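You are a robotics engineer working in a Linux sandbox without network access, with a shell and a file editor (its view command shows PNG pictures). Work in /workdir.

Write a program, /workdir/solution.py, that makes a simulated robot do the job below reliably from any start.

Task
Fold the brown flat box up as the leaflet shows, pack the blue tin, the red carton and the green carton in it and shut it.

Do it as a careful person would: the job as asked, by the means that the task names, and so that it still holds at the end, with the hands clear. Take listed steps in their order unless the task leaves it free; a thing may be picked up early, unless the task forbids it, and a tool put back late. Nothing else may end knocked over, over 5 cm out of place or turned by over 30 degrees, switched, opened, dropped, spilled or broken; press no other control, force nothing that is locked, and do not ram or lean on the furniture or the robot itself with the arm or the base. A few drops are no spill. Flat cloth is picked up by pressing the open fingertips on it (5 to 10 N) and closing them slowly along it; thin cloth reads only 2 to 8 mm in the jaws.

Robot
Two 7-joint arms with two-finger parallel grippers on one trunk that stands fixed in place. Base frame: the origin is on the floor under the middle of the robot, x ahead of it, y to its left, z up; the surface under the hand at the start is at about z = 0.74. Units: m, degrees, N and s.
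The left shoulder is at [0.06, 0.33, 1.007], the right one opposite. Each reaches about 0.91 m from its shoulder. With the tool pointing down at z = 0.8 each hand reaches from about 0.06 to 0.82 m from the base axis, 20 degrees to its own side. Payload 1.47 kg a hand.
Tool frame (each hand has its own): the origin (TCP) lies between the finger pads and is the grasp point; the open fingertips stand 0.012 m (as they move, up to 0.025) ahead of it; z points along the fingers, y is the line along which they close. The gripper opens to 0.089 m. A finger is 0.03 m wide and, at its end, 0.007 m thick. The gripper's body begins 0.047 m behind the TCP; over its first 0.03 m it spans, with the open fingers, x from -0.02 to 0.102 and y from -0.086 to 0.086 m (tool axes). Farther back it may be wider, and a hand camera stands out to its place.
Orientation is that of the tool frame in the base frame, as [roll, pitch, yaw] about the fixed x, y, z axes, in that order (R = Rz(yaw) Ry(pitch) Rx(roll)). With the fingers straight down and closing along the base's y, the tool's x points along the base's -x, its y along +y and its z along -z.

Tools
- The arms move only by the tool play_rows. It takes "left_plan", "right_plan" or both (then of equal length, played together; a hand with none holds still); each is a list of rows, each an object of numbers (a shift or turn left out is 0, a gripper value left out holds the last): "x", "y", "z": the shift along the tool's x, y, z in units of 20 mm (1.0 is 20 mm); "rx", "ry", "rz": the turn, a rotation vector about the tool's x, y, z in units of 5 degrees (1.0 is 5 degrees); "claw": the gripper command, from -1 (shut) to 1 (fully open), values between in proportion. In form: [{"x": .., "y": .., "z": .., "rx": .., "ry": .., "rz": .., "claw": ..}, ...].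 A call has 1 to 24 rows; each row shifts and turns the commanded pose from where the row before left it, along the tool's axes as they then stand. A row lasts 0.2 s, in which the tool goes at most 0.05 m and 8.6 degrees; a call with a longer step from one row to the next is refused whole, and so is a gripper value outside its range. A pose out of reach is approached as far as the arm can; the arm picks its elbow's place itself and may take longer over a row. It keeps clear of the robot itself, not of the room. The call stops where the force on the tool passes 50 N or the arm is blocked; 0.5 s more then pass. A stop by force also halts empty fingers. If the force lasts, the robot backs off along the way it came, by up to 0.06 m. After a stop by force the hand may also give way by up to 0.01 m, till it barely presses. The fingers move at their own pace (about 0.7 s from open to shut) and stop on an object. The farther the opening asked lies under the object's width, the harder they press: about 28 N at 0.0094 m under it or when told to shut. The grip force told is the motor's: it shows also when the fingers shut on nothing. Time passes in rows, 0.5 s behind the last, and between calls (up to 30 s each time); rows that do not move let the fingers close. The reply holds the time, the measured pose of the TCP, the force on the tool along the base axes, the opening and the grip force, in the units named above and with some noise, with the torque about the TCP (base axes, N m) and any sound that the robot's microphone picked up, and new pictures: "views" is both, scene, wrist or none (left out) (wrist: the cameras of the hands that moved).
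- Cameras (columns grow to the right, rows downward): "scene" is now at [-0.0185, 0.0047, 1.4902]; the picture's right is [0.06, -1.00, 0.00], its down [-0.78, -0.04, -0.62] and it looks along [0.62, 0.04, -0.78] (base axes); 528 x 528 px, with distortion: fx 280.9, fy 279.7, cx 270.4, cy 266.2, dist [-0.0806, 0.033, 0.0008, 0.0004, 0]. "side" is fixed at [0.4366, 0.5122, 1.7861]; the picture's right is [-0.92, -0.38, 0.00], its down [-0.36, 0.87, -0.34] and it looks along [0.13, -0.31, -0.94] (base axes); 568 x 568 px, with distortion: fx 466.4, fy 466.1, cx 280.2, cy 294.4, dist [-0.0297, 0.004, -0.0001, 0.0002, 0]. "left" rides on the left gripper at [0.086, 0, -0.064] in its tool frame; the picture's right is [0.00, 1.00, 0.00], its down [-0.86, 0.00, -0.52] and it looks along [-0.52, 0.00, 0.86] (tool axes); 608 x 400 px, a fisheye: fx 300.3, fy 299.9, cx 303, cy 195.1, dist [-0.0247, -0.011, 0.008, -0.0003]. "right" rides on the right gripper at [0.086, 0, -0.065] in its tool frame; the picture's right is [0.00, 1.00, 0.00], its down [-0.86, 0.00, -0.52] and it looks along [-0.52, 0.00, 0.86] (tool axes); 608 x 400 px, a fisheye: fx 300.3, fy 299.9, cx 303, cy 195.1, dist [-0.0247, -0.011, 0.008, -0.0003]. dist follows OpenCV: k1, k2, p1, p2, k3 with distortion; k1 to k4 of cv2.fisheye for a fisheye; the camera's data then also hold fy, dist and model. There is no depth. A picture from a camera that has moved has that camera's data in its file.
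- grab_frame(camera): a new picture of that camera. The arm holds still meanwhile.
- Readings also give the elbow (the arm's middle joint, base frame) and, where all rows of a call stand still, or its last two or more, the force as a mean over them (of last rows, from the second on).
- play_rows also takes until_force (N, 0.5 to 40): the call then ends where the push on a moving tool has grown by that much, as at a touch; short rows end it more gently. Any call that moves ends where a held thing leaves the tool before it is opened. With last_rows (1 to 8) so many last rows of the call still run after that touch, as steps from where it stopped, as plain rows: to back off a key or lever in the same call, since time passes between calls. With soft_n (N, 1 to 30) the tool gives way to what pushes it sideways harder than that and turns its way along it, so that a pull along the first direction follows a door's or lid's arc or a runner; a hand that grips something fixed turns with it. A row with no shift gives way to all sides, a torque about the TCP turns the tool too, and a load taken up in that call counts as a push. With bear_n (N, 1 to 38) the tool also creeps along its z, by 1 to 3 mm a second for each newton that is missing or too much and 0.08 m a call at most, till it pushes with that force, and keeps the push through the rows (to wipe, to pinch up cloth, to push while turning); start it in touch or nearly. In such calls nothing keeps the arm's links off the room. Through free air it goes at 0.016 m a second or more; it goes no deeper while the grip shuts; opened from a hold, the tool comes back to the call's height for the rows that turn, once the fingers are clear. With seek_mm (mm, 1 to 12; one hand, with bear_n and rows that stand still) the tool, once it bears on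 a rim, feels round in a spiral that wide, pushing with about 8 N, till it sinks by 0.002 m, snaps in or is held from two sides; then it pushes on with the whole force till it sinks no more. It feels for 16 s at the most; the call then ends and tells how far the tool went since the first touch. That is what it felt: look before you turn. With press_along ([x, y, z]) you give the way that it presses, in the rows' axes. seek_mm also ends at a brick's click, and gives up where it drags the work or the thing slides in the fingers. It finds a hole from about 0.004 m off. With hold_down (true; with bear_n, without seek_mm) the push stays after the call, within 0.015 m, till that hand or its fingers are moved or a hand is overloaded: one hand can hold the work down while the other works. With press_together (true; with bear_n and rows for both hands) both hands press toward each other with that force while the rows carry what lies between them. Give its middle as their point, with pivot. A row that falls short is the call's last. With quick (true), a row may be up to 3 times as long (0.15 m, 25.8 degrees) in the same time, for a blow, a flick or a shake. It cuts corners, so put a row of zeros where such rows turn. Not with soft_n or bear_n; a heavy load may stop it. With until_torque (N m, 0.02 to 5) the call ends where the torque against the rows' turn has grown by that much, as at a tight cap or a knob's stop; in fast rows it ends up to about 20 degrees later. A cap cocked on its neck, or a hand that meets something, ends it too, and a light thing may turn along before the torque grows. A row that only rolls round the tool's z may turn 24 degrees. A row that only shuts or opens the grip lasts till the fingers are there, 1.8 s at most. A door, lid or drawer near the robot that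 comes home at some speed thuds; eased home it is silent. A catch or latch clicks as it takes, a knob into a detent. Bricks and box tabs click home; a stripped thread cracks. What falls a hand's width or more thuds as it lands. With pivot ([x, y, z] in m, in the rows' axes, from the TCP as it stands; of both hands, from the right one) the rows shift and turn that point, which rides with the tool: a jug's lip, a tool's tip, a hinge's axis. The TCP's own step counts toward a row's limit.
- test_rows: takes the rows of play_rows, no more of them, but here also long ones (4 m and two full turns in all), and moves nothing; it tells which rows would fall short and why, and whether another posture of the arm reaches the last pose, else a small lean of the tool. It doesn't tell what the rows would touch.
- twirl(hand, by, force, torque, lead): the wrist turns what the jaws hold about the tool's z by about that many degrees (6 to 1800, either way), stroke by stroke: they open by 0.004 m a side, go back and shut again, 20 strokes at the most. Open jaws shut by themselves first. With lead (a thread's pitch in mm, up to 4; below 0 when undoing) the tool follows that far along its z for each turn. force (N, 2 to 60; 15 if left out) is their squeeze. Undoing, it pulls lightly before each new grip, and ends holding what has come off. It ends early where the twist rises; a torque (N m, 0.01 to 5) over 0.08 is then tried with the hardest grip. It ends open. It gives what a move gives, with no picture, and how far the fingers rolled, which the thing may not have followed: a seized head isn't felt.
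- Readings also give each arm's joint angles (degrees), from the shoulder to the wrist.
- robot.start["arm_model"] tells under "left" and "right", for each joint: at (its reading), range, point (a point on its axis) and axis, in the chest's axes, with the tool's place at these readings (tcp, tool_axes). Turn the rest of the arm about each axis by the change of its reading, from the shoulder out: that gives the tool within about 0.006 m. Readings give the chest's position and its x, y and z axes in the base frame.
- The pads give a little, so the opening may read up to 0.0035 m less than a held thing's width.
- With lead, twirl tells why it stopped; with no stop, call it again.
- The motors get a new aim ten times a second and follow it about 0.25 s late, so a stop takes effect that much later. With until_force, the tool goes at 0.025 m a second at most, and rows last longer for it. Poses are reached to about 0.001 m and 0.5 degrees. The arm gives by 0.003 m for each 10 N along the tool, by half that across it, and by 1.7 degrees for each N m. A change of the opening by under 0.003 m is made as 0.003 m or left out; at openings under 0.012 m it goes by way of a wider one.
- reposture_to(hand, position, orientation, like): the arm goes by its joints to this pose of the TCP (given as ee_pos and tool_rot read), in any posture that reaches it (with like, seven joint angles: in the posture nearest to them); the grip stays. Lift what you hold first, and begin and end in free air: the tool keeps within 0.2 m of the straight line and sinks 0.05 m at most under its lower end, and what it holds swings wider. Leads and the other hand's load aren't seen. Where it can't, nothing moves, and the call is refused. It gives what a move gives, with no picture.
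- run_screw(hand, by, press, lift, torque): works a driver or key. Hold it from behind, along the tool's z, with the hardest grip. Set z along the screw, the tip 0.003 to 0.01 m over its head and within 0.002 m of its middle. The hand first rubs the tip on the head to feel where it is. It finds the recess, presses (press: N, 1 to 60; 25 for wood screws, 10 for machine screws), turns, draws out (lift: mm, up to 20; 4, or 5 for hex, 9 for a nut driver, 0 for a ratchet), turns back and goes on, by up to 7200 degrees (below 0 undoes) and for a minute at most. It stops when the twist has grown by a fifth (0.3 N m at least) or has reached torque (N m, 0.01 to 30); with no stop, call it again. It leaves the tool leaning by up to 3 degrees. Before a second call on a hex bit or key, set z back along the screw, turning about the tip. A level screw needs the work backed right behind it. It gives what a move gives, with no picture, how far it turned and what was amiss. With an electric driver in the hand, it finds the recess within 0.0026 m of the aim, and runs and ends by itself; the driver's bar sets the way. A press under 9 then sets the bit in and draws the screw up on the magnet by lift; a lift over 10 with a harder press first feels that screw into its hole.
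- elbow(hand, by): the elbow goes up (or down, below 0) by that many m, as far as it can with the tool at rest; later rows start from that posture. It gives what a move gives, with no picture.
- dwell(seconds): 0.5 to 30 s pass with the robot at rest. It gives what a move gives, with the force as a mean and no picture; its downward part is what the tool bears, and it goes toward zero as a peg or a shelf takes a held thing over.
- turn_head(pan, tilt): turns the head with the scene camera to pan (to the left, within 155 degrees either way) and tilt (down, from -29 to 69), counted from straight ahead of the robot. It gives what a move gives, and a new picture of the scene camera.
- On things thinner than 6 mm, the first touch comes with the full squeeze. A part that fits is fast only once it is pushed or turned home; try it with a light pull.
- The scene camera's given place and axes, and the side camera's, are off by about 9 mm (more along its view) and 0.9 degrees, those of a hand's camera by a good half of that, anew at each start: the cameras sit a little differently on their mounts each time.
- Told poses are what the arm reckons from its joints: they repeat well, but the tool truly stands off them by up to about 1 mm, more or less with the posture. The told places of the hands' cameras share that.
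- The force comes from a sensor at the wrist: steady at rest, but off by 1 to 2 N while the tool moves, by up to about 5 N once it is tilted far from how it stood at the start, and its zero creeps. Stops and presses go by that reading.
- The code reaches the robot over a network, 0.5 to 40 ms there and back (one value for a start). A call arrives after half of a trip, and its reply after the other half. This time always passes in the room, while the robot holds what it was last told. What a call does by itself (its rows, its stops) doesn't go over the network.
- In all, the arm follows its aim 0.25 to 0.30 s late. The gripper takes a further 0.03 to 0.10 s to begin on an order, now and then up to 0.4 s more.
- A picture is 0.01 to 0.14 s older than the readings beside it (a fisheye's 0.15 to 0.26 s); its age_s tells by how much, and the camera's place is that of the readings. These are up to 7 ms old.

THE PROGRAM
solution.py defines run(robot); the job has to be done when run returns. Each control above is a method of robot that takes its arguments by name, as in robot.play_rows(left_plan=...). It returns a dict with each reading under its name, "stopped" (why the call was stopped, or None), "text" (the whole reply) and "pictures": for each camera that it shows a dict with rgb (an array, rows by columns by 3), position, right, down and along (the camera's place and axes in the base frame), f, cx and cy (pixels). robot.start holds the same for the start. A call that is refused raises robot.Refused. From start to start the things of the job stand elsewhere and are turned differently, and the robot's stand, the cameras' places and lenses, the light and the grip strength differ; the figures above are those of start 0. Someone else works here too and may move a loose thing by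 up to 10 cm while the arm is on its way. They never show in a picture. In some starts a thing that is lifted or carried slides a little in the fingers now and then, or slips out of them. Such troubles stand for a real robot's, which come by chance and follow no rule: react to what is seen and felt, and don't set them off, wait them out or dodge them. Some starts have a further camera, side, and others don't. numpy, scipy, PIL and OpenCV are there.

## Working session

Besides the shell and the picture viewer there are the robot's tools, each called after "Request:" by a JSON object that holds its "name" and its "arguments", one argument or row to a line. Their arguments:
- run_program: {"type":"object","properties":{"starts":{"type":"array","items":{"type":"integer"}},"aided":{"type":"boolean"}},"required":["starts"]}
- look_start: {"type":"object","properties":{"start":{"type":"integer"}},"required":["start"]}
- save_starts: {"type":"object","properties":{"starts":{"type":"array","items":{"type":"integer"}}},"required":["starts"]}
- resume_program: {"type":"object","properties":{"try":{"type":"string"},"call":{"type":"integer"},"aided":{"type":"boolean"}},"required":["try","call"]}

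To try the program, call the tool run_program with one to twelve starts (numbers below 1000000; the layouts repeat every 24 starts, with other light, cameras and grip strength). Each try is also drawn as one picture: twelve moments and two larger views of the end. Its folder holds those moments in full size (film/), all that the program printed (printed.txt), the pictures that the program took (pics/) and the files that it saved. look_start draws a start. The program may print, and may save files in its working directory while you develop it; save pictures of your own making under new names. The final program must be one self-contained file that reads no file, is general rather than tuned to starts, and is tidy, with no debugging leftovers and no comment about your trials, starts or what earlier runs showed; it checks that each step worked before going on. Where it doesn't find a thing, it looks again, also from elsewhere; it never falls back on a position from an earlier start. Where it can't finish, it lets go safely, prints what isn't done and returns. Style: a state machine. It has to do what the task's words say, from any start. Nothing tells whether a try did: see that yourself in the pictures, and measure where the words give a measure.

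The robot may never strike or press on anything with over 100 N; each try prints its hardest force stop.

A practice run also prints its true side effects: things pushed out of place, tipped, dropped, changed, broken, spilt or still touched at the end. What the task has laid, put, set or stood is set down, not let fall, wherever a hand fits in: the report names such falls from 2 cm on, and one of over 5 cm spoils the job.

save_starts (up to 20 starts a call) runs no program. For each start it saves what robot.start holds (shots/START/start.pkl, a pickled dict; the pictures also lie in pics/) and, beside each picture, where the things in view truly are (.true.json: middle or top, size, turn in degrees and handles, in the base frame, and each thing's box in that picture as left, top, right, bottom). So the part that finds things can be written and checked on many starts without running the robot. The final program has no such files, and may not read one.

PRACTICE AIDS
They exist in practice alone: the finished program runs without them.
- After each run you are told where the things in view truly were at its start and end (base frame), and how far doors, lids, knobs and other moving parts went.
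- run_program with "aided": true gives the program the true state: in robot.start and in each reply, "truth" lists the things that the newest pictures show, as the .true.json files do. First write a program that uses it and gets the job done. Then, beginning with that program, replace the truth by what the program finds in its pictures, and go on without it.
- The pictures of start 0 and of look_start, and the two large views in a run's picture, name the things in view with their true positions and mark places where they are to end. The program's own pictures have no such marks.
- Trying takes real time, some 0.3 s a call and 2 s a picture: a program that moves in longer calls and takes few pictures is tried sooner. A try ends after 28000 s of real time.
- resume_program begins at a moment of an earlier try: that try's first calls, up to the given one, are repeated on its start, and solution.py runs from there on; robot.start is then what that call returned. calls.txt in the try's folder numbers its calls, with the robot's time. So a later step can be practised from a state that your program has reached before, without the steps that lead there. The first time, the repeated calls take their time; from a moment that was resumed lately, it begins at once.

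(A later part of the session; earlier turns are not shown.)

```bash
cd /workdir && cat src/a_base.py src/b_motion.py
```

```text
"""Folds a flat mailer box, packs three goods in it and shuts it.

Lengths are in mm, angles in degrees and forces in N. Poses are 4 x 4 matrices.
The box's own frame has its origin on the table under the middle of the floor
panel, y toward the lid and x toward the side that lies far from the robot.
"""
from contextlib import suppress
from itertools import zip_longest

import cv2
import numpy as np
from scipy.spatial.transform import Rotation

X, Y, Z = np.eye(3)


# ---------------------------------------------------------------- geometry

def sin(angle):
    return np.sin(np.radians(angle))


def cos(angle):
    return np.cos(np.radians(angle))


def wrap(angle):
    return (angle + 180) % 360 - 180


def heading(vector):
    return np.degrees(np.arctan2(vector[1], vector[0]))


def level(angle):
    """The level unit vector with that heading."""
    return np.array([cos(angle), sin(angle), 0.0 * angle])


def frame(axes=np.eye(3), origin=(0, 0, 0)):
    pose = np.eye(4)
    pose[:3, :3], pose[:3, 3] = axes, origin
    return pose


def shift(*vector):
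    return frame(origin=np.ravel(vector))


def turn(axis, angle, about=(0, 0, 0)):
    axes = Rotation.from_rotvec(np.radians(angle) * np.asarray(axis, float)).as_matrix()
    return frame(axes, about - axes @ about)


def carry(pose, points):
    return np.asarray(points, float) @ pose[:3, :3].T + pose[:3, 3]


def difference(start, end):
    """The shift and the rotation vector from one pose to another, in the first one's axes."""
    step = np.linalg.inv(start) @ end
    return step[:3, 3], np.degrees(Rotation.from_matrix(step[:3, :3]).as_rotvec())


def pointing(camera, lean=0, toward=0):
    """A hand that points down, its camera on one heading and its body leaning toward another."""
    down = frame(np.column_stack([level(camera), level(camera - 90), -Z]))
    return turn(level(toward + 90), lean) @ down


def tip_ahead(opening):
    """How far the fingertips stand ahead of the TCP."""
    return np.sqrt(55 ** 2 - (opening / 2 - 9) ** 2) - 29.9


TIP = tip_ahead(0)
FINGER = 15           # half a finger's width
OPEN = 89
WRIST = 247           # from the TCP back to the wrist
WRIST_OFFSET = 76     # and from there across to the forearm's end


def place(point, attitude, spot=(0, 0, TIP)):
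    """The pose with that attitude which brings a spot of the hand to a point."""
    axes = attitude[:3, :3]
    return frame(axes, np.asarray(point, float) - axes @ spot)


def foremost(attitude, direction):
    """The spot of the shut fingertips that meets first what lies in that direction."""
    across = np.clip(3 * np.asarray(direction) @ attitude[:3, :2], -1, 1)
    return (FINGER * across[0], 6.5 * across[1], TIP)


def aligned(x, z):
    return frame(np.column_stack([x, np.cross(z, x), z]))


# ------------------------------------------------------------------ motion

class Trouble(Exception):
    """A step did not go as it should."""


class LostHold(Trouble):
    """What was between the fingers has left them."""


def check(fact, trouble):
    if not fact:
        raise Trouble(trouble)


def coax(move, *arguments, **options):
    """Takes a move up again where card that springs about in the fingers has stopped it."""
    for _ in range(3):
        with suppress(Trouble):
            return move(*arguments, **options)


class Hand:
    """One arm: its readings, the pose that it was last sent to, and its moves."""

    def __init__(self, body, side):
        self.body, self.side = body, side
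        self.outward = 1 if side == "left" else -1
        chest = np.array(body.reading["chest position"])
        self.shoulder = 1000 * (chest + body.reading["arm_model"][side]["point"][0])
        self.aim = self.pose
        self.pressing = False
        self.drawn = np.zeros(3)      # how far the hand has drawn back while it presses

    def read(self, name):
        return self.body.reading[f"{self.side}_{name}"]

    @property
    def pose(self):
        axes = Rotation.from_euler("xyz", self.read("tool_rot"), degrees=True).as_matrix()
        return frame(axes, 1000 * np.array(self.read("ee_pos")))

    @property
    def force(self):
        return np.array(self.read("contact_force"))

    @property
    def opening(self):
        return 1000 * self.read("grip_width")

    @property
    def height(self):
        """How far the fingertips are above the table."""
        return carry(self.pose, (0, 0, tip_ahead(self.opening)))[2] - TABLE

    def rows(self, path, step=45, spin=8.4, openings=()):
        """Rows through the poses. The jaws set out for each opening as its pose is reached."""
        rows, last = [], self.aim
        for goal, opening in zip_longest(path, openings):
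            move, twist = difference(last, goal)
            count = int(np.ceil(max(np.linalg.norm(move) / step, np.linalg.norm(twist) / spin, 1)))
            back = Rotation.from_rotvec(-np.radians(twist) / count).as_matrix()
            for _ in range(count):
                values = np.r_[move / count / 20, twist / count / 5]
                rows.append(dict(zip(("x", "y", "z", "rx", "ry", "rz"), values.tolist())))
                move = back @ move
            if opening is not None:
                rows[-1]["claw"] = float(np.clip(2 * opening / OPEN - 1, -1, 1))
            last = goal
        return rows

    def arrive(self, goal):
        """Makes sure that the hand is at its goal, as far as it doesn't give way to a load."""
        move, twist = difference(self.pose, goal)
        slack = np.linalg.norm(self.force)
        there = np.linalg.norm(move) < 8 + slack and np.linalg.norm(twist) < 3 + slack / 5
        self.aim = goal if there else self.pose
        check(there, f"the {self.side} hand fell short of a pose")

    def move(self, path, step=45, spin=8.4, openings=()):
        """Goes through the poses, by at most a step and a spin a row."""
        self.body.play({self: self.rows(path, step, spin, openings)})
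        self.arrive(path[-1])

    def feel(self, goal, force, step=3):
        """Goes toward a goal till it meets a force. True if it did."""
        if self.body.play({self: self.rows([goal], step)}, until_force=force):
            return True
        self.arrive(goal)
        return False

    def grip(self, opening):
        self.move([self.aim], openings=[opening])

    def press(self, force, drag=(0, 0, 0)):
        """Bears down on what the hand touches, and goes on doing so while the other one works.

        The load bends the arm outward, so the hand draws back till it drags only as asked.
        """
        self.drawn, draw = np.zeros(3), -0.15 * force * level(self.bearing(self.pose))
        for _ in range(4):
            self.drawn += draw
            path = [shift(part * draw) @ self.aim for part in (0.25, 0.5, 0.75, 1)]
            self.body.play({self: self.rows(path)}, bear_n=force, hold_down=True,
                           press_along=(-Z @ self.pose[:3, :3]).tolist())
            draw = 0.4 * (self.force + drag) * (1, 1, 0)
            if np.linalg.norm(draw) < 1:
                break
        self.pressing = True

    def release(self):
        if self.pressing:
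            self.aim = self.pose
            path = [shift(z * Z - self.drawn) @ self.aim for z in (18, 35)]
            self.body.play({self: self.rows(path, 6)})
            self.aim = self.pose

    def bearing(self, pose):
        """The heading of the wrist from the shoulder."""
        return heading(carry(pose, (0, 0, -WRIST)) - self.shoulder)

    def split(self, pose):
        """A pose's lean as a rotation vector, its camera's heading, and that from the arm's."""
        tilt = np.cross(-Z, pose[:3, 2])
        tilt *= np.arctan2(np.linalg.norm(tilt), -pose[2, 2]) / max(np.linalg.norm(tilt), 1e-9)
        camera = heading(Rotation.from_rotvec(-tilt).apply(pose[:3, 0]))
        return tilt, camera, wrap(camera - self.bearing(pose))

    def way(self, start, goal):
        """Poses from one to another that turn the wrist the way in which it doesn't wind up."""
        (tilt0, camera0, wrist0), (tilt1, camera1, wrist1) = self.split(start), self.split(goal)
        joint = self.read("joint angles")[6] * self.outward
        if abs(joint) > 100:
            wrist0 = joint + wrap(wrist0 - joint)
        roll = wrist1 - wrist0 + wrap(camera1 - camera0 - wrist1 + wrist0)
        count = int(np.ceil(max(np.linalg.norm(goal[:3, 3] - start[:3, 3]) / 42, 1,
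                                np.hypot(roll, np.degrees(np.linalg.norm(tilt1 - tilt0))) / 7.8)))
        path = []
        for part in np.arange(1, count + 1) / count:
            lean = Rotation.from_rotvec(tilt0 + part * (tilt1 - tilt0)).as_matrix()
            path.append(frame(lean @ pointing(camera0 + part * roll)[:3, :3],
                              start[:3, 3] + part * (goal[:3, 3] - start[:3, 3])))
        return path

    def travel(self, goal, height, opening=None):
        """Up to a height above the table, across, and down to the goal."""
        self.release()
        start, over = (shift(0, 0, max(0, TABLE + height - pose[2, 3])) @ pose
                       for pose in (self.aim, goal))
        self.move([start, *self.way(start, over), goal], openings=[None, opening])


class Body:
    """The robot: its two hands, its latest readings and what it has heard."""

    def __init__(self, robot):
        self.robot = robot
        self.reading = dict(robot.start)
        self.hands = self.left, self.right = Hand(self, "left"), Hand(self, "right")
        self.clicks = 0

    def call(self, name, **arguments):
        try:
            reply = getattr(self.robot, name)(**arguments)
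        except self.robot.Refused as refusal:
            raise Trouble(f"{name} was refused: {refusal}") from None
        self.reading.update(reply)
        self.clicks += sum(line.count("click") for line in reply["text"].splitlines()
                           if line.startswith("heard"))
        if reply["stopped"]:
            for hand in self.hands:
                hand.aim = hand.pose
        return reply

    def play(self, plans, **options):
        """Plays rows for one hand or both. True if the force that was waited for ended them."""
        count = max(map(len, plans.values()))
        for hand in plans:
            hand.pressing = False
        for first in range(0, count, 24):
            part = {f"{hand.side}_plan": (rows + [{}] * count)[first:min(first + 24, count)]
                    for hand, rows in plans.items()}
            stopped = self.call("play_rows", **part, **options)["stopped"]
            if stopped and "held thing" in stopped:
                raise LostHold(stopped)
            if stopped:
                check("as was asked" in stopped, stopped)
                return True
        return False

    def together(self, goals, opening=None):
        """Takes both hands through free air to their goals at once."""
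        self.play({hand: hand.rows(hand.way(hand.aim, goal), openings=[opening])
                   for hand, goal in goals.items()})
        for hand, goal in goals.items():
            hand.arrive(goal)

    def wait(self, seconds):
        self.call("dwell", seconds=seconds)

    def views(self, *cameras):
        self.wait(0.5)
        return [View(camera, self.call("grab_frame", camera=camera)["pictures"][camera])
                for camera in cameras]
```

```bash
cd /workdir && cat src/c_box.py src/d_sight.py
```

```text
# ----------------------------------------------------------------- the box

TABLE = 740.0         # the height of its top
CARD = 3.0            # thickness
WALL = 48.0           # a wall's height, from hinge to edge
HINGE_X, HINGE_Y = 101.5, 81.6
EAR_Y, WING_X = 78.2, 97.2
TOP_Y, INNER_Y, INNER_END = -129.5, -136.4, -183.5
LID_Y, FLAP_Y, FLAP_END = 129.7, 282.7, 322.7
NEAR, FAR, FRONT, BACK = -1, 1, -1, 1
SIDE = {NEAR: "near", FAR: "far"}
END = {FRONT: "front", BACK: "back"}
GOODS = {             # length, width and height; place in the box
    "blue tin": ((124, 56, 19), (0, 39)),
    "red carton": ((96, 46, 20), (-36, -28)),
    "green carton": ((62, 42, 18), (53, -28)),
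}


def mirrored(half):
    return half + [(-x, y) for x, y in half[::-1]]


def list_panels():
    """Each panel's parent, a point on its hinge, the hinge's axis and its outline when flat."""
    panels = {
        "floor": (None, (0, 0), X, mirrored([(HINGE_X, -HINGE_Y), (HINGE_X, HINGE_Y)])),
        "front wall": ("floor", (0, -HINGE_Y), -X, mirrored([(102, TOP_Y), (102, -HINGE_Y)])),
        "wall top": ("front wall", (0, TOP_Y), -X, mirrored([(97.5, INNER_Y), (97.5, TOP_Y)])),
        "inner wall": ("wall top", (0, INNER_Y), -X, mirrored(
            [(41, INNER_END), (42, INNER_END - 2), (73, INNER_END - 2), (74, INNER_END),
             (97, INNER_END), (97, INNER_Y)])),
        "back wall": ("floor", (0, HINGE_Y), X, mirrored([(101.5, HINGE_Y), (101.5, LID_Y)])),
        "lid": ("back wall", (0, LID_Y), X, mirrored([(WING_X, LID_Y), (WING_X, FLAP_Y)])),
        "flap": ("lid", (0, FLAP_Y), X, mirrored([(92, FLAP_Y), (81, FLAP_END)])),
    }
    for s, side in SIDE.items():
        def sided(outline):
            return [(s * x, y) for x, y in outline][::s]
        rim = HINGE_X + WALL
        panels[f"{side} side"] = ("floor", (s * HINGE_X, 0), -s * Y, sided(
            [(HINGE_X, -EAR_Y), (rim, -EAR_Y), (rim, EAR_Y), (HINGE_X, EAR_Y)]))
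        for e, reach in ((FRONT, 137), (BACK, 132)):
            ear = [(103.5, EAR_Y), (148, EAR_Y), (148, reach - 19), (138, reach), (103.5, reach)]
            panels[f"{side} {END[e]} ear"] = (f"{side} side", (0, e * EAR_Y), e * X,
                                              sided([(x, e * y) for x, y in ear][::e]))
        panels[f"{side} wing"] = ("lid", (s * WING_X, 0), -s * Y, sided(
            [(WING_X, 135), (108, 139), (119, 148), (129, 162), (137.2, 179), (137.2, 261),
             (WING_X, 275)]))
    return panels


PANELS = list_panels()


def folding(name, angles):
    """The pose that takes a panel from the flat blank to where these folds put it."""
    parent, point, axis, _ = PANELS[name]
    if parent is None:
        return np.eye(4)
    return folding(parent, angles) @ turn(axis, angles.get(name, 0), (*point, CARD / 2))


def standing(box):
    """The frame of a box: a dict of its x, y and yaw, and of its folds by their panels' names."""
    return shift(box["x"], box["y"], TABLE) @ turn(Z, box["yaw"])


def list_rim():
    """Points along all panels' outlines: their panels, places and outlines' directions."""
    rim = []
    for number, (_, _, _, outline) in enumerate(PANELS.values()):
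        corners = np.array([(*corner, CARD / 2) for corner in outline])
        for start, end in zip(corners, np.roll(corners, -1, axis=0)):
            length = np.linalg.norm(end - start)
            for part in np.linspace(0, 1, int(length / 7) + 1, endpoint=False):
                along = (end - start) / length
                rim.append((number, start + part * (end - start), along * (part > 0)))
    return [np.array(column) for column in zip(*rim)]


RIM_PANEL, RIM, RIM_ALONG = list_rim()


def folded(box, panels, points):
    """Where points of the flat blank, each on the panel with that number, are on a box."""
    poses = standing(box) @ np.array([folding(name, box) for name in PANELS])
    return np.einsum("nij,...nj->...ni", poses[panels, :3, :3], points) + poses[panels, :3, 3]


# ------------------------------------------------------------------- sight

ROUGH = {"x": 30, "y": 30, "yaw": 5}      # how far the head camera may be wrong about the box


class View:
    """A picture, and the camera that took it."""

    def __init__(self, camera, picture):
        self.camera, self.lens = camera, picture
        self.pose = frame(np.column_stack([picture[axis] for axis in ("right", "down", "along")]),
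                          1000 * np.array(picture["position"]))
        self.colour = cv2.GaussianBlur(picture["rgb"].astype(np.float32), (0, 0), 0.8)
        self.light = self.colour.mean(axis=2)
        self.warmth = (self.colour[..., 0] - self.colour[..., 2]) / (3 * self.light + 15)

    def project(self, points, mount):
        """The pixels of some points, with the camera shifted and turned on its mount."""
        pose = self.pose @ frame(Rotation.from_rotvec(np.radians(mount[3:])).as_matrix(), mount[:3])
        x, y, z = np.moveaxis(carry(np.linalg.inv(pose), points), -1, 0)
        lens, k = self.lens, self.lens["dist"]
        if lens["model"] == "fisheye":
            radius = np.hypot(x, y) + 1e-9
            angle = np.minimum(np.arctan2(radius, z), 1.5)
            scale = angle * np.polyval([*k[3::-1], 1], angle ** 2) / radius
            u, v = x * scale, y * scale
        else:
            a, b = np.clip([x, y] / np.maximum(z, 1), -2, 2)
            square = a * a + b * b
            scale = np.polyval([k[4], k[1], k[0], 1], square)
            u = a * scale + 2 * k[2] * a * b + k[3] * (square + 2 * a * a)
            v = b * scale + 2 * k[3] * a * b + k[2] * (square + 2 * b * b)
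        return np.stack([lens["cx"] + lens["f"] * u, lens["cy"] + lens["fy"] * v], axis=-1)


def sample(image, pixels):
    """An image's values at a grid of pixels; zero outside it."""
    return cv2.remap(image, pixels.astype(np.float32), None, cv2.INTER_LINEAR)


class Sight:
    """Finds the box in pictures by the edges of its card against things of a cooler colour."""

    def __init__(self):
        self.mounts = {camera: np.zeros(6) for camera in ("left", "right", "scene")}

    def silhouette(self, view, box):
        """The rim's points that are seen against the background, their pixels and normals."""
        layers = RIM + np.array([-1, 0, 1])[:, None, None] * Z * CARD / 2
        pixels = view.project(folded(box, RIM_PANEL, np.r_[layers, [RIM + RIM_ALONG]]),
                              self.mounts[view.camera])
        covered = np.zeros(view.light.shape, np.uint8)
        for number in range(len(PANELS)):
            for outline in pixels[:3, RIM_PANEL == number]:
                cv2.fillPoly(covered, [np.int32(16 * outline)], 1, shift=4)
        along = pixels[3] - pixels[1]
        length = np.linalg.norm(along, axis=1, keepdims=True)
        size = np.array(covered.shape[::-1])
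        found = []
        for side in (-1, 1):
            normal = side * along[:, ::-1] * (1, -1) / np.maximum(length, 1e-6)
            outer = np.argmax((pixels[:3] * normal).sum(axis=2), axis=0), np.arange(len(RIM))
            edge = pixels[outer]
            beside = sample(covered, edge[:, None] + normal[:, None] * np.c_[[2.5, 5, 8]])
            keep = ((length[:, 0] > 0.1) & ~beside.any(axis=1)
                    & (edge > 8).all(axis=1) & (edge < size - 8).all(axis=1))
            found.append((RIM_PANEL[keep], layers[outer][keep], edge[keep], normal[keep]))
        return [np.concatenate(column) for column in zip(*found)]

    def match(self, view, box, reach):
        """The edges in the picture that lie within some pixels of the box's silhouette.

        Also gives the panels of all the silhouette's points that nothing black hides.
        """
        panels, points, pixels, normals = self.silhouette(view, box)
        offsets = np.arange(-reach - 3, reach + 3.1, 0.5)
        line = pixels[:, None] + normals[:, None] * offsets[:, None]
        if not len(line):
            return panels, points, pixels, normals, panels
        warmth, light = sample(view.warmth, line), sample(view.light, line)
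        middle = offsets[4:-4]
        lit = np.minimum(light[:, :-8], light[:, 8:]) > 0.4 * np.percentile(light[:, 0], 60)
        drop = (warmth[:, 1:-7] - warmth[:, 7:-1]) * lit
        best = np.argmax((drop * np.exp(-0.5 * (middle / reach) ** 2))[:, 1:-1], axis=1) + 1
        before, peak, after = (drop[np.arange(len(best)), best + step] for step in (-1, 0, 1))
        offset = middle[best] + (before - after) / np.minimum(before - 2 * peak + after, -1e-6) / 4
        keep = (peak > 0.025) & (peak >= before) & (peak >= after) & (np.minimum(before, after) > 0)
        return (panels[keep], points[keep], (pixels + normals * offset[:, None])[keep],
                normals[keep], panels[lit[:, len(middle) // 2]])

    def misses(self, view, box, matched):
        """By how many pixels the silhouette passes the edges that were matched to it."""
        panels, points, pixels, normals, _ = matched
        seen = view.project(folded(box, panels, points), self.mounts[view.camera])
        return ((seen - pixels) * normals).sum(axis=1)

    def solve(self, views, matches, box, guess, doubts, scale, cameras=()):
        """Adjusts the doubted figures of the box, and some cameras' mounts, to matched edges."""
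        names = list(doubts)
        expected = np.r_[[guess[name] for name in names], np.zeros(6 * len(cameras))]
        spread = np.r_[list(doubts.values()), np.tile([6, 6, 6, 0.6, 0.6, 0.6], len(cameras))]

        def misses(values):
            box.update(zip(names, values))
            self.mounts.update(zip(cameras, values[len(names):].reshape(-1, 6)))
            return np.concatenate([self.misses(view, box, matched)
                                   for view, matched in zip(views, matches)])

        values = np.concatenate([[box[name] for name in names], *map(self.mounts.get, cameras)])
        start = misses(values)
        slope = np.column_stack([misses(values + step) - start
                                 for step in 0.01 * np.diag(spread)]) / 0.01
        step, rest = np.zeros(len(values)), (expected - values) / spread
        for width in (4 * scale, 2 * scale, scale, scale):
            weighted = slope.T / (1 + ((start + slope @ step) / width) ** 2) / (1 + scale) ** 2
            stiffness = weighted @ slope + np.eye(len(values))
            step = np.linalg.solve(stiffness, rest - weighted @ start)
        misses(values + step * spread)

    def fit(self, views, guess, doubts, reaches=(24, 16, 10, 6, 4, 3)):
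        """The box, near a guess, that suits the pictures best."""
        box = dict(guess)
        for reach in reaches:
            matches = [self.match(view, box, reach) for view in views]
            self.solve(views, matches, box, guess, doubts, reach / 5)
        return box

    def locate(self, views, guess, doubts):
        """As fit, but each fold that is in much doubt is first tried over its whole range."""
        def merit(box):
            hits, share = self.support(views, box, reach=6)
            return hits - 0.5 * (hits / share - hits) if hits else -np.inf

        box = self.fit(views, guess, {name: doubts[name] for name in ("x", "y", "yaw")})
        for name in [name for name in doubts if name in PANELS and doubts[name] > 10]:
            angles = np.arange(0, min(guess[name] + 3 * doubts[name], 130), 5.0)
            box = max((dict(box, **{name: angle}) for angle in angles), key=merit)
        return self.fit(views, box, doubts, (16, 10, 6, 4, 3))

    def support(self, views, box, names=PANELS, reach=3):
        """How many points of these panels' silhouettes lie on edges, and what share that is."""
        numbers = [list(PANELS).index(name) for name in names]
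        hits = total = 0
        for view in views:
            matched = self.match(view, box, reach)
            close = abs(self.misses(view, box, matched)) < 0.7 * reach
            hits += np.isin(matched[0][close], numbers).sum()
            total += np.isin(matched[4], numbers).sum()
        return hits, hits / max(total, 1)

    def calibrate(self, views, guess):
        """Finds how the cameras sit on their mounts, from several views of the flat blank."""
        cameras = sorted({view.camera for view in views})
        matches = [self.match(view, self.fit([view], guess, ROUGH, (36, 24, 16, 10, 6)), 5)
                   for view in views]
        box = dict(guess)
        for reach in (6, 4, 3):
            self.solve(views, matches, box, guess, ROUGH, reach / 5, cameras)
            matches = [self.match(view, box, reach) for view in views]
        return box

    def from_above(self, view, image, height, middle, size, pitch):
        """An image laid out on a square of a level plane, and the places of its pixels."""
        steps = np.arange(-size / 2, size / 2, pitch)
        places = np.dstack(np.meshgrid(middle[0] + steps, middle[1] + steps, height, indexing="ij"))
        return sample(image, view.project(places, self.mounts[view.camera])), places

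    def search(self, view, box, yaws, radius):
        """The box, looked for as far around as that: by its shape in warm colours, then by edges."""
        pitch, half = 6, 65
        middle = np.array([box["x"], box["y"]])
        warmth, places = self.from_above(view, cv2.blur(view.warmth, (3, 3)), TABLE, middle,
                                         2 * (radius + half * pitch), pitch)
        table = np.percentile(warmth[np.linalg.norm(places[..., :2] - (550, 100), axis=2) < 350], 25)
        card = np.float32((warmth > table + 0.022) & (warmth < table + 0.2))
        eye, found = view.pose[:3, 3], []
        for yaw in yaws:
            rays = folded(dict(box, yaw=yaw), RIM_PANEL, RIM) - eye
            cast = (eye + rays * (TABLE - eye[2]) / rays[:, 2:])[:, :2] - middle
            shape = np.zeros((2 * half + 1,) * 2, np.float32)
            for number in range(len(PANELS)):
                outline = cast[RIM_PANEL == number, ::-1] / pitch + half
                cv2.fillPoly(shape, [np.int32(16 * outline)], 1, shift=4)
            ring = cv2.dilate(shape, np.ones((9, 9))) - shape
            scores = cv2.matchTemplate(card, shape / shape.sum() - ring / ring.sum(), cv2.TM_CCORR)
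            _, score, _, (column, row) = cv2.minMaxLoc(scores)
            x, y, _ = places[row + half, column + half]
            found.append((score, dict(box, x=x, y=y, yaw=yaw)))
        found.sort(key=lambda candidate: -candidate[0])
        boxes = [self.fit([view], guess, ROUGH, (8, 5, 3)) for _, guess in found[:10]]
        return max(boxes, key=lambda box: self.support([view], box)[0])

    def find_goods(self, view, name, near, radius):
        """The middle and the heading of one of the goods, by its colour and its size, or None."""
        (length, width, height), _ = GOODS[name]
        red, green, blue = np.moveaxis(np.log(view.colour + 4), -1, 0)
        tint = {"red carton": red - np.maximum(green, blue) - 0.2,
                "green carton": green - np.maximum(red, blue),
                "blue tin": blue - red + 0.25}[name]
        pitch = radius / 200
        layers = [self.from_above(view, tint, TABLE + 4 + z, near, 2 * radius, pitch)
                  for z in (0, height)]
        lettering = np.ones((int(4 / pitch) * 2 + 1,) * 2)
        solid = np.minimum(*[cv2.morphologyEx(layer, cv2.MORPH_CLOSE, lettering)
                             for layer, _ in layers])
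        places, found = np.float32(layers[0][1][..., :2]), []
        for least in np.arange(0.04, 0.8, 0.025):
            for outline in cv2.findContours(np.uint8(solid > least), cv2.RETR_LIST,
                                            cv2.CHAIN_APPROX_SIMPLE)[0]:
                points = places[outline[:, 0, 1], outline[:, 0, 0]]
                middle, sides, angle = cv2.minAreaRect(points)
                misfit = np.array([max(sides) / length, min(sides) / width,
                                   cv2.contourArea(points, True) / (np.prod(sides) + 1)]) - 1
                if abs(misfit).max() < 0.22:
                    found.append((1 / (0.05 + np.linalg.norm(misfit)), np.array(middle),
                                  angle + 90 * (sides[0] < sides[1])))
        if not found:
            return None
        merits, middles, angles = map(np.array, zip(*found))
        alike = np.linalg.norm(middles[:, None] - middles, axis=2) < 10
        weights = alike[np.argmax(alike @ merits)] * merits ** 2
        return weights @ middles / weights.sum(), heading(level(2 * angles)[:2] @ weights) / 2
```

```bash
cd /workdir && cat src/e_site.py src/g_run.py dev/debug.py dev/ed.py
```

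```text
# ------------------------------------------------------- room on the table

def patch(*rectangles):
    """Points 20 mm apart at most that fill some rectangles (x from, x to, y from, y to)."""
    return [(x, y, 0) for x0, x1, y0, y1 in rectangles
            for x in np.linspace(x0, x1, (x1 - x0) // 20 + 2)
            for y in np.linspace(y0, y1, (y1 - y0) // 20 + 2)]


def stances(*hands):
    """Poses of a hand, each from its fingertips' place, its lean and that lean's heading."""
    return np.array([place(point, pointing(0, lean, toward)) for point, lean, toward in hands])


# What a stage of the work needs: some distance from the robot, free room for the card and the
# hands, the table under some points, and the most cramped and stretched poses of each arm in reach.
FOLDING = {
    "nearest": 340,
    "free": patch((-135, 140, 130, 325), (-150, 175, -140, 200), (175, 190, -100, 100),
                  (-100, 100, -185, -140), (-15, 70, -225, -185)),
    "borne": [(-70, -80, 0), (-60, 80, 0), (0, -195, 0)],
    "left": stances(((-134, 116, 20), 38, 98), ((-55, -76, 56), 25, 90), ((165, -25, 70), 0, 0),
                    ((140, 116, 60), 16, 72)),
    "right": stances(((-30, -170, 90), 50, -90), ((-30, -130, 20), 30, 90), ((140, -116, 60), 16, -72)),
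}
LIDDING = {
    "nearest": 404,
    "free": patch((-135, 140, -115, 325), (-20, 20, 325, 470)),
    "borne": [(-110, -85, 0), (-110, 85, 0), (-10, 330, 0)],
    "left": stances(((-125, 220, 120), 35, 100), ((-130, 205, 35), 0, 0), ((125, 240, 150), 30, 80)),
    "right": stances(((0, -90, 48), 35, -90), ((0, 39, 100), 0, 0), ((53, -28, 100), 0, 0)),
}
REACH = {"left": (185, 605), "right": (290, 615)}     # from the shoulder to the forearm's end


def laid(sites, points):
    """Where points in the box's frame are with the box at each site (rows of x, y and yaw)."""
    (x, y, yaw), (u, v, w) = sites.T[..., None], np.transpose(points)
    return np.dstack(np.broadcast_arrays(x + u * cos(yaw) - v * sin(yaw),
                                         y + u * sin(yaw) + v * cos(yaw), TABLE + w))


class Room:
    """What lies and stands round the blank, from the head camera's picture of the table."""

    PITCH = 4

    def __init__(self, sight, view, box, shoulders):
        self.shoulders = shoulders
        self.goods = {name: sight.find_goods(view, name, (450, -50), 400) for name in GOODS}
        tones, places = sight.from_above(view, np.dstack([np.log(view.light + 10), 4 * view.warmth]),
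                                         TABLE, (500, 100), 1600, self.PITCH)
        self.corner = places[0, 0, :2]
        edges = np.linalg.norm(np.dstack(np.gradient(tones, axis=(0, 1))), axis=2) > 0.068

        blank, rim = np.zeros(edges.shape, np.uint8), self.cells(folded(box, RIM_PANEL, RIM))
        for number in range(len(PANELS)):
            cv2.fillPoly(blank, [rim[RIM_PANEL == number, ::-1]], 1)
        seen, eye = cv2.dilate(blank, np.ones((7, 7))) == 0, view.pose[:3, 3]
        for shoulder in shoulders.values():
            hidden = eye + (shoulder - eye) * (TABLE - eye[2]) / (shoulder[2] - eye[2])
            seen &= np.linalg.norm(places - hidden, axis=2) > 230

        ahead = seen & (abs(places[..., 1]) < 350)
        lines = (cv2.dilate(np.uint8(edges), np.ones((3, 1))) & ahead).sum(axis=1)
        x = places[:, 0, 0]
        rims = x[(x < box["x"] - 60) & (lines > 0.85 * ahead.sum(axis=1))]
        self.brink = max(rims - 2 * self.PITCH, default=box["x"] - 150)
        edges &= seen & (places[..., 0] > self.brink + 4 * self.PITCH)
        self.clearance = self.PITCH * cv2.distanceTransform(np.uint8(~edges), cv2.DIST_L2, 5)

    def cells(self, points):
        return np.int32(np.round((points[..., :2] - self.corner) / self.PITCH))

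    def crowding(self, sites, points, margin):
        """How badly, at each site, these points come within a margin of other things."""
        rows, columns = np.moveaxis(self.cells(laid(sites, points)), -1, 0)
        short = np.clip(1 - self.clearance[rows, columns] / margin, 0, 1) ** 2
        return 30 * short.max(axis=1) + short.sum(axis=1)

    def site(self, box, needs):
        """The best place for the box that it can be slid to from where it is."""
        here = np.array([box["x"], box["y"], box["yaw"]])
        sites = np.mgrid[needs["nearest"]:620:8, 0:320:10, -30:31:3].reshape(3, -1).T
        cost = abs(sites - here) @ (0.004, 0.004, 0.02)
        cost += (np.clip(self.brink - laid(sites, needs["borne"])[..., 0], 0, None) ** 2).sum(1) / 25
        for side, (least, most) in REACH.items():
            wrists = [laid(sites, needs[side][:, :3] @ (0, 0, back - WRIST, 1)) for back in (0, 1)]
            arm = wrists[0] - self.shoulders[side]
            along = (arm * (wrists[1] - wrists[0])).sum(axis=2)
            reach = np.hypot(along, np.sqrt((arm ** 2).sum(axis=2) - along ** 2) - WRIST_OFFSET)
            cost += ((reach - np.clip(reach, least, most)) ** 2).sum(axis=1) / 100
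        sites, cost = sites[cost < cost.min() + 60], cost[cost < cost.min() + 60]
        cost += self.crowding(sites, needs["free"], 28)
        card = carry(np.linalg.inv(standing(box)), folded(box, RIM_PANEL, RIM))[::4]
        for part in (0.25, 0.5, 0.75):
            cost += self.crowding(here + part * (sites - here), card, 8) / 3
        return dict(zip(("x", "y", "yaw"), map(float, sites[np.argmin(cost)])))


# ------------------------------------------------------- the state machine

# Each state of the work: what it is for, its step with its arguments, and the panels it turns.
STEPS = [
    ("find the flat box", Job.find_blank, [], []),
    ("fold the near side", Job.fold_side, [NEAR], ["near side"]),
    ("slide the blank into free room", Job.slide, [FOLDING], ["near side"]),
    ("fold the far side", Job.fold_side, [FAR], ["far side"]),
    ("fold the far back ear", Job.fold_ear, [FAR, BACK], ["far side"]),
    ("fold the near back ear", Job.fold_ear, [NEAR, BACK], ["near side"]),
    ("fold the far front ear", Job.fold_ear, [FAR, FRONT], ["far side"]),
    ("fold the near front ear", Job.fold_ear, [NEAR, FRONT], ["near side"]),
    ("raise the front wall", Job.raise_front, [], ["front wall"]),
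    ("bend the inner wall", Job.bend_inner_wall, [], ["front wall", "inner wall"]),
    ("roll the front wall over", Job.roll_over, [], ["front wall", "inner wall"]),
    ("slide the tray", Job.slide, [LIDDING], []),
    ("raise the back wall", Job.raise_back, [], ["back wall", "lid"]),
    ("bend the near wing", Job.bend_wing, [NEAR], ["back wall", "lid", "near wing"]),
    ("bend the far wing", Job.bend_wing, [FAR], ["back wall", "lid", "far wing"]),
    ("fold the flap", Job.bend_flap, [], ["back wall", "lid", "flap"]),
    ("fold the far wing", Job.flatten_wing, [FAR], ["back wall", "lid", "far wing"]),
    ("fold the near wing", Job.flatten_wing, [NEAR], ["back wall", "lid", "near wing"]),
    ("raise the lid", Job.raise_back, [], ["back wall", "lid"]),
    ("pack the blue tin", Job.pack, ["blue tin"], []),
    ("pack the red carton", Job.pack, ["red carton"], []),
    ("pack the green carton", Job.pack, ["green carton"], []),
    ("shut the lid", Job.shut, [], ["back wall", "lid"]),
]
TRIES = 4


def run(robot):
    job, step, state = Job(robot), 0, "work"
    while state != "end":
        name, action, arguments, panels = STEPS[step]
        try:
            if state == "work":
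                action(job, *arguments)
                step, job.attempt = step + 1, 0
                state = "work" if step < len(STEPS) else "end"
            elif state == "let go":
                job.let_go()
                state = "look again" if job.room else "work"
            elif state == "look again":
                job.find_again(panels)
                state = "work"
        except Trouble as trouble:
            print(f"Trouble in '{name}': {trouble}")
            job.attempt += 1
            state = "let go" if job.attempt < TRIES else "end"
    job.let_go()
    for name, *_ in STEPS[step:]:
        print(f"Not done: {name}")


# ---- development only
import time, sys, pickle, zlib, base64, traceback, builtins
np.set_printoptions(precision=1, suppress=True, linewidth=220)
_T0=time.time(); _LOG=None
def log(*a):
    global _LOG
    _LOG=_LOG or open('log.txt','w'); _LOG.write(' '.join(str(x) for x in a)+'\n'); _LOG.flush()
def print(*a):
    if not a[0].startswith('Not done'): log('!!',*a); builtins.print(*a)
NAMES={'left side':'near side','right side':'far side','left front ear':'near front ear','right front ear':'far front ear','left back ear':'near back ear','right back ear':'far back ear','front wall':'front wall','wall top':'wall top','inner wall':'inner wall','back wall':'back wall','lid':'lid','left lid wing':'near wing','right lid wing':'far wing','lid flap':'flap'}
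SHORT=dict(zip(NAMES.values(),'NS FS NFE FFE NBE FBE FW WT IW BW LID NW FWG FL'.split()))
class D: T={}; ang={}; shown={}; n=0; job=None; box=None; looks=[]; last=np.zeros(3); step=''
def true_box():
    T=D.T; P=[];Q=[]
    for k,p in (('left side',(-101.5,0)),('right side',(101.5,0)),('front wall',(0,-81.6)),('back wall',(0,81.6))):
        if 'brown flat box '+k in T: P.append(p); Q.append(np.array(T['brown flat box '+k]['pivot'][:2])*1000)
    b=T['brown flat box']; P.append((0,0)); Q.append(np.array(b['centre'][:2])*1000)
    P=np.array(P,float);Q=np.array(Q); p=P-P.mean(0); q=Q-Q.mean(0)
    yaw=np.degrees(np.arctan2((p[:,0]*q[:,1]-p[:,1]*q[:,0]).sum(),(p*q).sum())) if len(P)>2 else b['yaw']
    x,y=Q.mean(0)-turn(Z,yaw)[:2,:2]@P.mean(0); return dict(x=x,y=y,yaw=yaw)
def note_truth(r):
    if 'truth' not in r: return ''
    D.T={t['name']:t for t in r['truth']}; out=''
    if 'brown flat box' in D.T: D.box=true_box()
    for k,v in NAMES.items():
        if 'brown flat box '+k in D.T: D.ang[v]=D.T['brown flat box '+k]['now']
    if D.box and 'brown flat box lid' in D.T and 'brown flat box back wall' not in D.T:
        p,c=(carry(np.linalg.inv(standing(D.box)),1000*np.array(D.T['brown flat box lid'][k])) for k in('pivot','centre'))
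        D.ang['back wall']=heading((c-p)[1:])-D.ang['lid']
    for v,a in D.ang.items():
        if abs(a-D.shown.get(v,0))>1.4: D.shown[v]=a; out+=f" {SHORT[v]}={a:.0f}"
    if 'brown flat box' in D.T and D.job.box:
        d=np.linalg.inv(standing(D.job.box))@standing(D.box); e=np.r_[d[:2,3],heading(d[:,0])]; b=D.T['brown flat box']
        if abs(e-D.last).max()>1.2: D.last=e; out+=f" box{e}"
        out+=(f" tilt{b['tilt']}" if b['tilt'] else '')
    return out
_call=Body.call
def _logged(self,name,**a):
    r=_call(self,name,**a); D.n+=1
    open('joints.txt','a').write(f"{D.n} {' '.join(str(q) for h in('left','right') for q in [*self.reading[h+'_joint angles'],self.reading[h+'_grip_width']])}\n")
    f=sys._getframe(1); names=[]
    while f: names.append(f.f_code.co_name); f=f.f_back
    names=[n for n in names if n not in('play','call','_logged','_step','run','<lambda>','_look','<listcomp>')]
    s=f"{D.n} {names[0][:6]}/{names[1][:8]} t{self.reading['time']:.0f}"
    if name=='grab_frame': s+=' pic '+a['camera']
    else:
        I=np.linalg.inv(standing(D.job.box)) if D.job.box else shift(0,0,-740)
        for h in (self.left,self.right):
            F=I[:3,:3]@h.force
            if h.side+'_plan' in a or np.linalg.norm(F)>2.5 and not h.pressing or name=='dwell' and a['seconds']>1:
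                s+=f" {h.side[0].upper() if h.side+'_plan' in a else h.side[0]}{carry(I@h.pose,(0,0,tip_ahead(h.opening)))} F{F}"+(f" w{h.opening:.1f}" if h.opening>.8 else '')
                q=np.array(h.read('joint angles'))
                if abs(q[[0,2,4,6]]).max()>168 or q[3]>174 or q[3]<50: s+=f" q{q.round().astype(int)}"
    extra=[l for l in r['text'].split('\n') if l and not l.startswith(('stops so far','time','left_','right_','chest','head ','stopped','left joints','right joints')) and name not in('grab_frame','turn_head')]
    log(' '.join(s.split()).replace('[ ','['),('TOUCH' if 'as was asked' in r['stopped'] else 'STOP '+r['stopped']) if r.get('stopped') else '',extra or '','|'+note_truth(r))
    return r
Body.call=_logged
def keep(**k):
    k['views']=[(v.camera,dict(v.lens,rgb=cv2.imencode('.png',v.lens['rgb'])[1])) for v in k['views']]
    D.looks.append(dict(k,n=D.n,step=D.step,mounts=dict(D.job.sight.mounts),true=dict(D.ang,**(D.box or {})),T=D.T)); pickle.dump(D.looks,open('looks.pkl','wb'))
_locate=Sight.locate
def _loc(self,views,guess,doubts):
    box=_locate(self,views,guess,doubts); keep(views=views,guess=dict(guess),doubts=doubts,box=dict(box)); true=dict(D.ang,**(D.box or {})); h,sh=self.support(views,box)
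    log(f'LOOK {len(D.looks)-1} {h}/{sh:.2f}',*[f"{SHORT.get(k,k)} {guess[k]:.0f}>{box[k]:.1f}"+(f"({box[k]-true[k]:+.1f})" if k in true else '') for k in doubts]); return box
Sight.locate=_loc
_cal=Sight.calibrate
def _c(self,views,guess):
    box=_cal(self,views,guess); keep(views=views,guess=guess,box=dict(box),doubts=None)
    log('CAL',*[f"{k} {box[k]:.1f}"+(f"({box[k]-D.box[k]:+.1f})" if D.box else '') for k in ROUGH],[round(float(self.support([v],box)[1]),2) for v in views]); return box
Sight.calibrate=_c
_fg=Sight.find_goods
def _f(self,view,name,near,radius):
    g=_fg(self,view,name,near,radius); t=D.T.get(name)
    if D.job.room: keep(views=[view],name=name,near=near,radius=radius,doubts=None)
    log('GOODS',name,g and np.r_[g[0],g[1]],g and t and np.r_[g[0]-1000*np.array(t['centre'][:2]),wrap(2*(g[1]-t['yaw']))/2]); return g
Sight.find_goods=_f
_site=Room.site
def _s(self,box,needs): p=_site(self,box,needs); log('SITE',p,'brink',self.brink); return p
Room.site=_s
RESUME=None; UNTIL=99; SAVED={}
_ji=Job.__init__
def _j(self,robot):
    D.job=self
    if RESUME:
        st=pickle.loads(zlib.decompress(base64.b64decode(RESUME))); robot.start={**st['reading'],**robot.start}
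    _ji(self,robot)
    if RESUME:
        self.box,self.sight.mounts,self.source,D.n,D.ang,D.box=st['box'],st['mounts'],st['source'],st['n'],st['ang'],st['tbox']; D.shown=dict(D.ang)
        self.room=Room.__new__(Room); self.room.__dict__.update(st['room']); D.first=st['i']
        for h,(aim,p) in zip(self.body.hands,st['hands']): h.aim,h.pressing=aim,p
    note_truth(robot.start)
Job.__init__=_j
class Enough(BaseException): pass
def _wrap(i,name,action):
    def _step(job,*a):
        if i<getattr(D,'first',0): return
        D.first=0
        if i>UNTIL: raise Enough
        D.step=name; log(f'== {i} {name} call {D.n} try {job.attempt} real {time.time()-_T0:.0f}')
        if job.room and not job.attempt:
            SAVED[i]=dict(i=i,n=D.n,box=dict(job.box),mounts=dict(job.sight.mounts),source=job.source,room=dict(job.room.__dict__,clearance=np.uint8(np.minimum(job.room.clearance,255)),goods=dict(job.room.goods)),hands=[(h.aim,h.pressing) for h in job.body.hands],ang=dict(D.ang),tbox=D.box,reading={k:v for k,v in job.body.reading.items() if k not in('pictures','truth')})
            open('states.pkl','wb').write(zlib.compress(pickle.dumps(SAVED)))
        action(job,*a)
    return _step
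STEPS=[(s[0],_wrap(i,s[0],s[1]),*s[2:]) for i,s in enumerate(STEPS)]
_run=run
def run(robot):
    try: _run(robot)
    except Enough: pass
    except Exception: log('!! CRASH',traceback.format_exc())
    log('END',{SHORT[k]:round(v) for k,v in D.ang.items()},'real',round(time.time()-_T0))
F='/workdir/src/f_job.py'; M='/workdir/src/b_motion.py'; G='/workdir/src/g_run.py'; V='/workdir/src/d_sight.py'; S='/workdir/src/e_site.py'; A='/workdir/src/a_base.py'; C='/workdir/src/c_box.py'
def sub(path,a,b):
    s=open(path).read(); assert s.count(a)==1,(path,a,s.count(a)); open(path,'w').write(s.replace(a,b))
def cut(path,a,b,new):
    s=open(path).read(); i=s.index(a); j=s.index(b,i); open(path,'w').write(s[:i]+new+s[j:])
```

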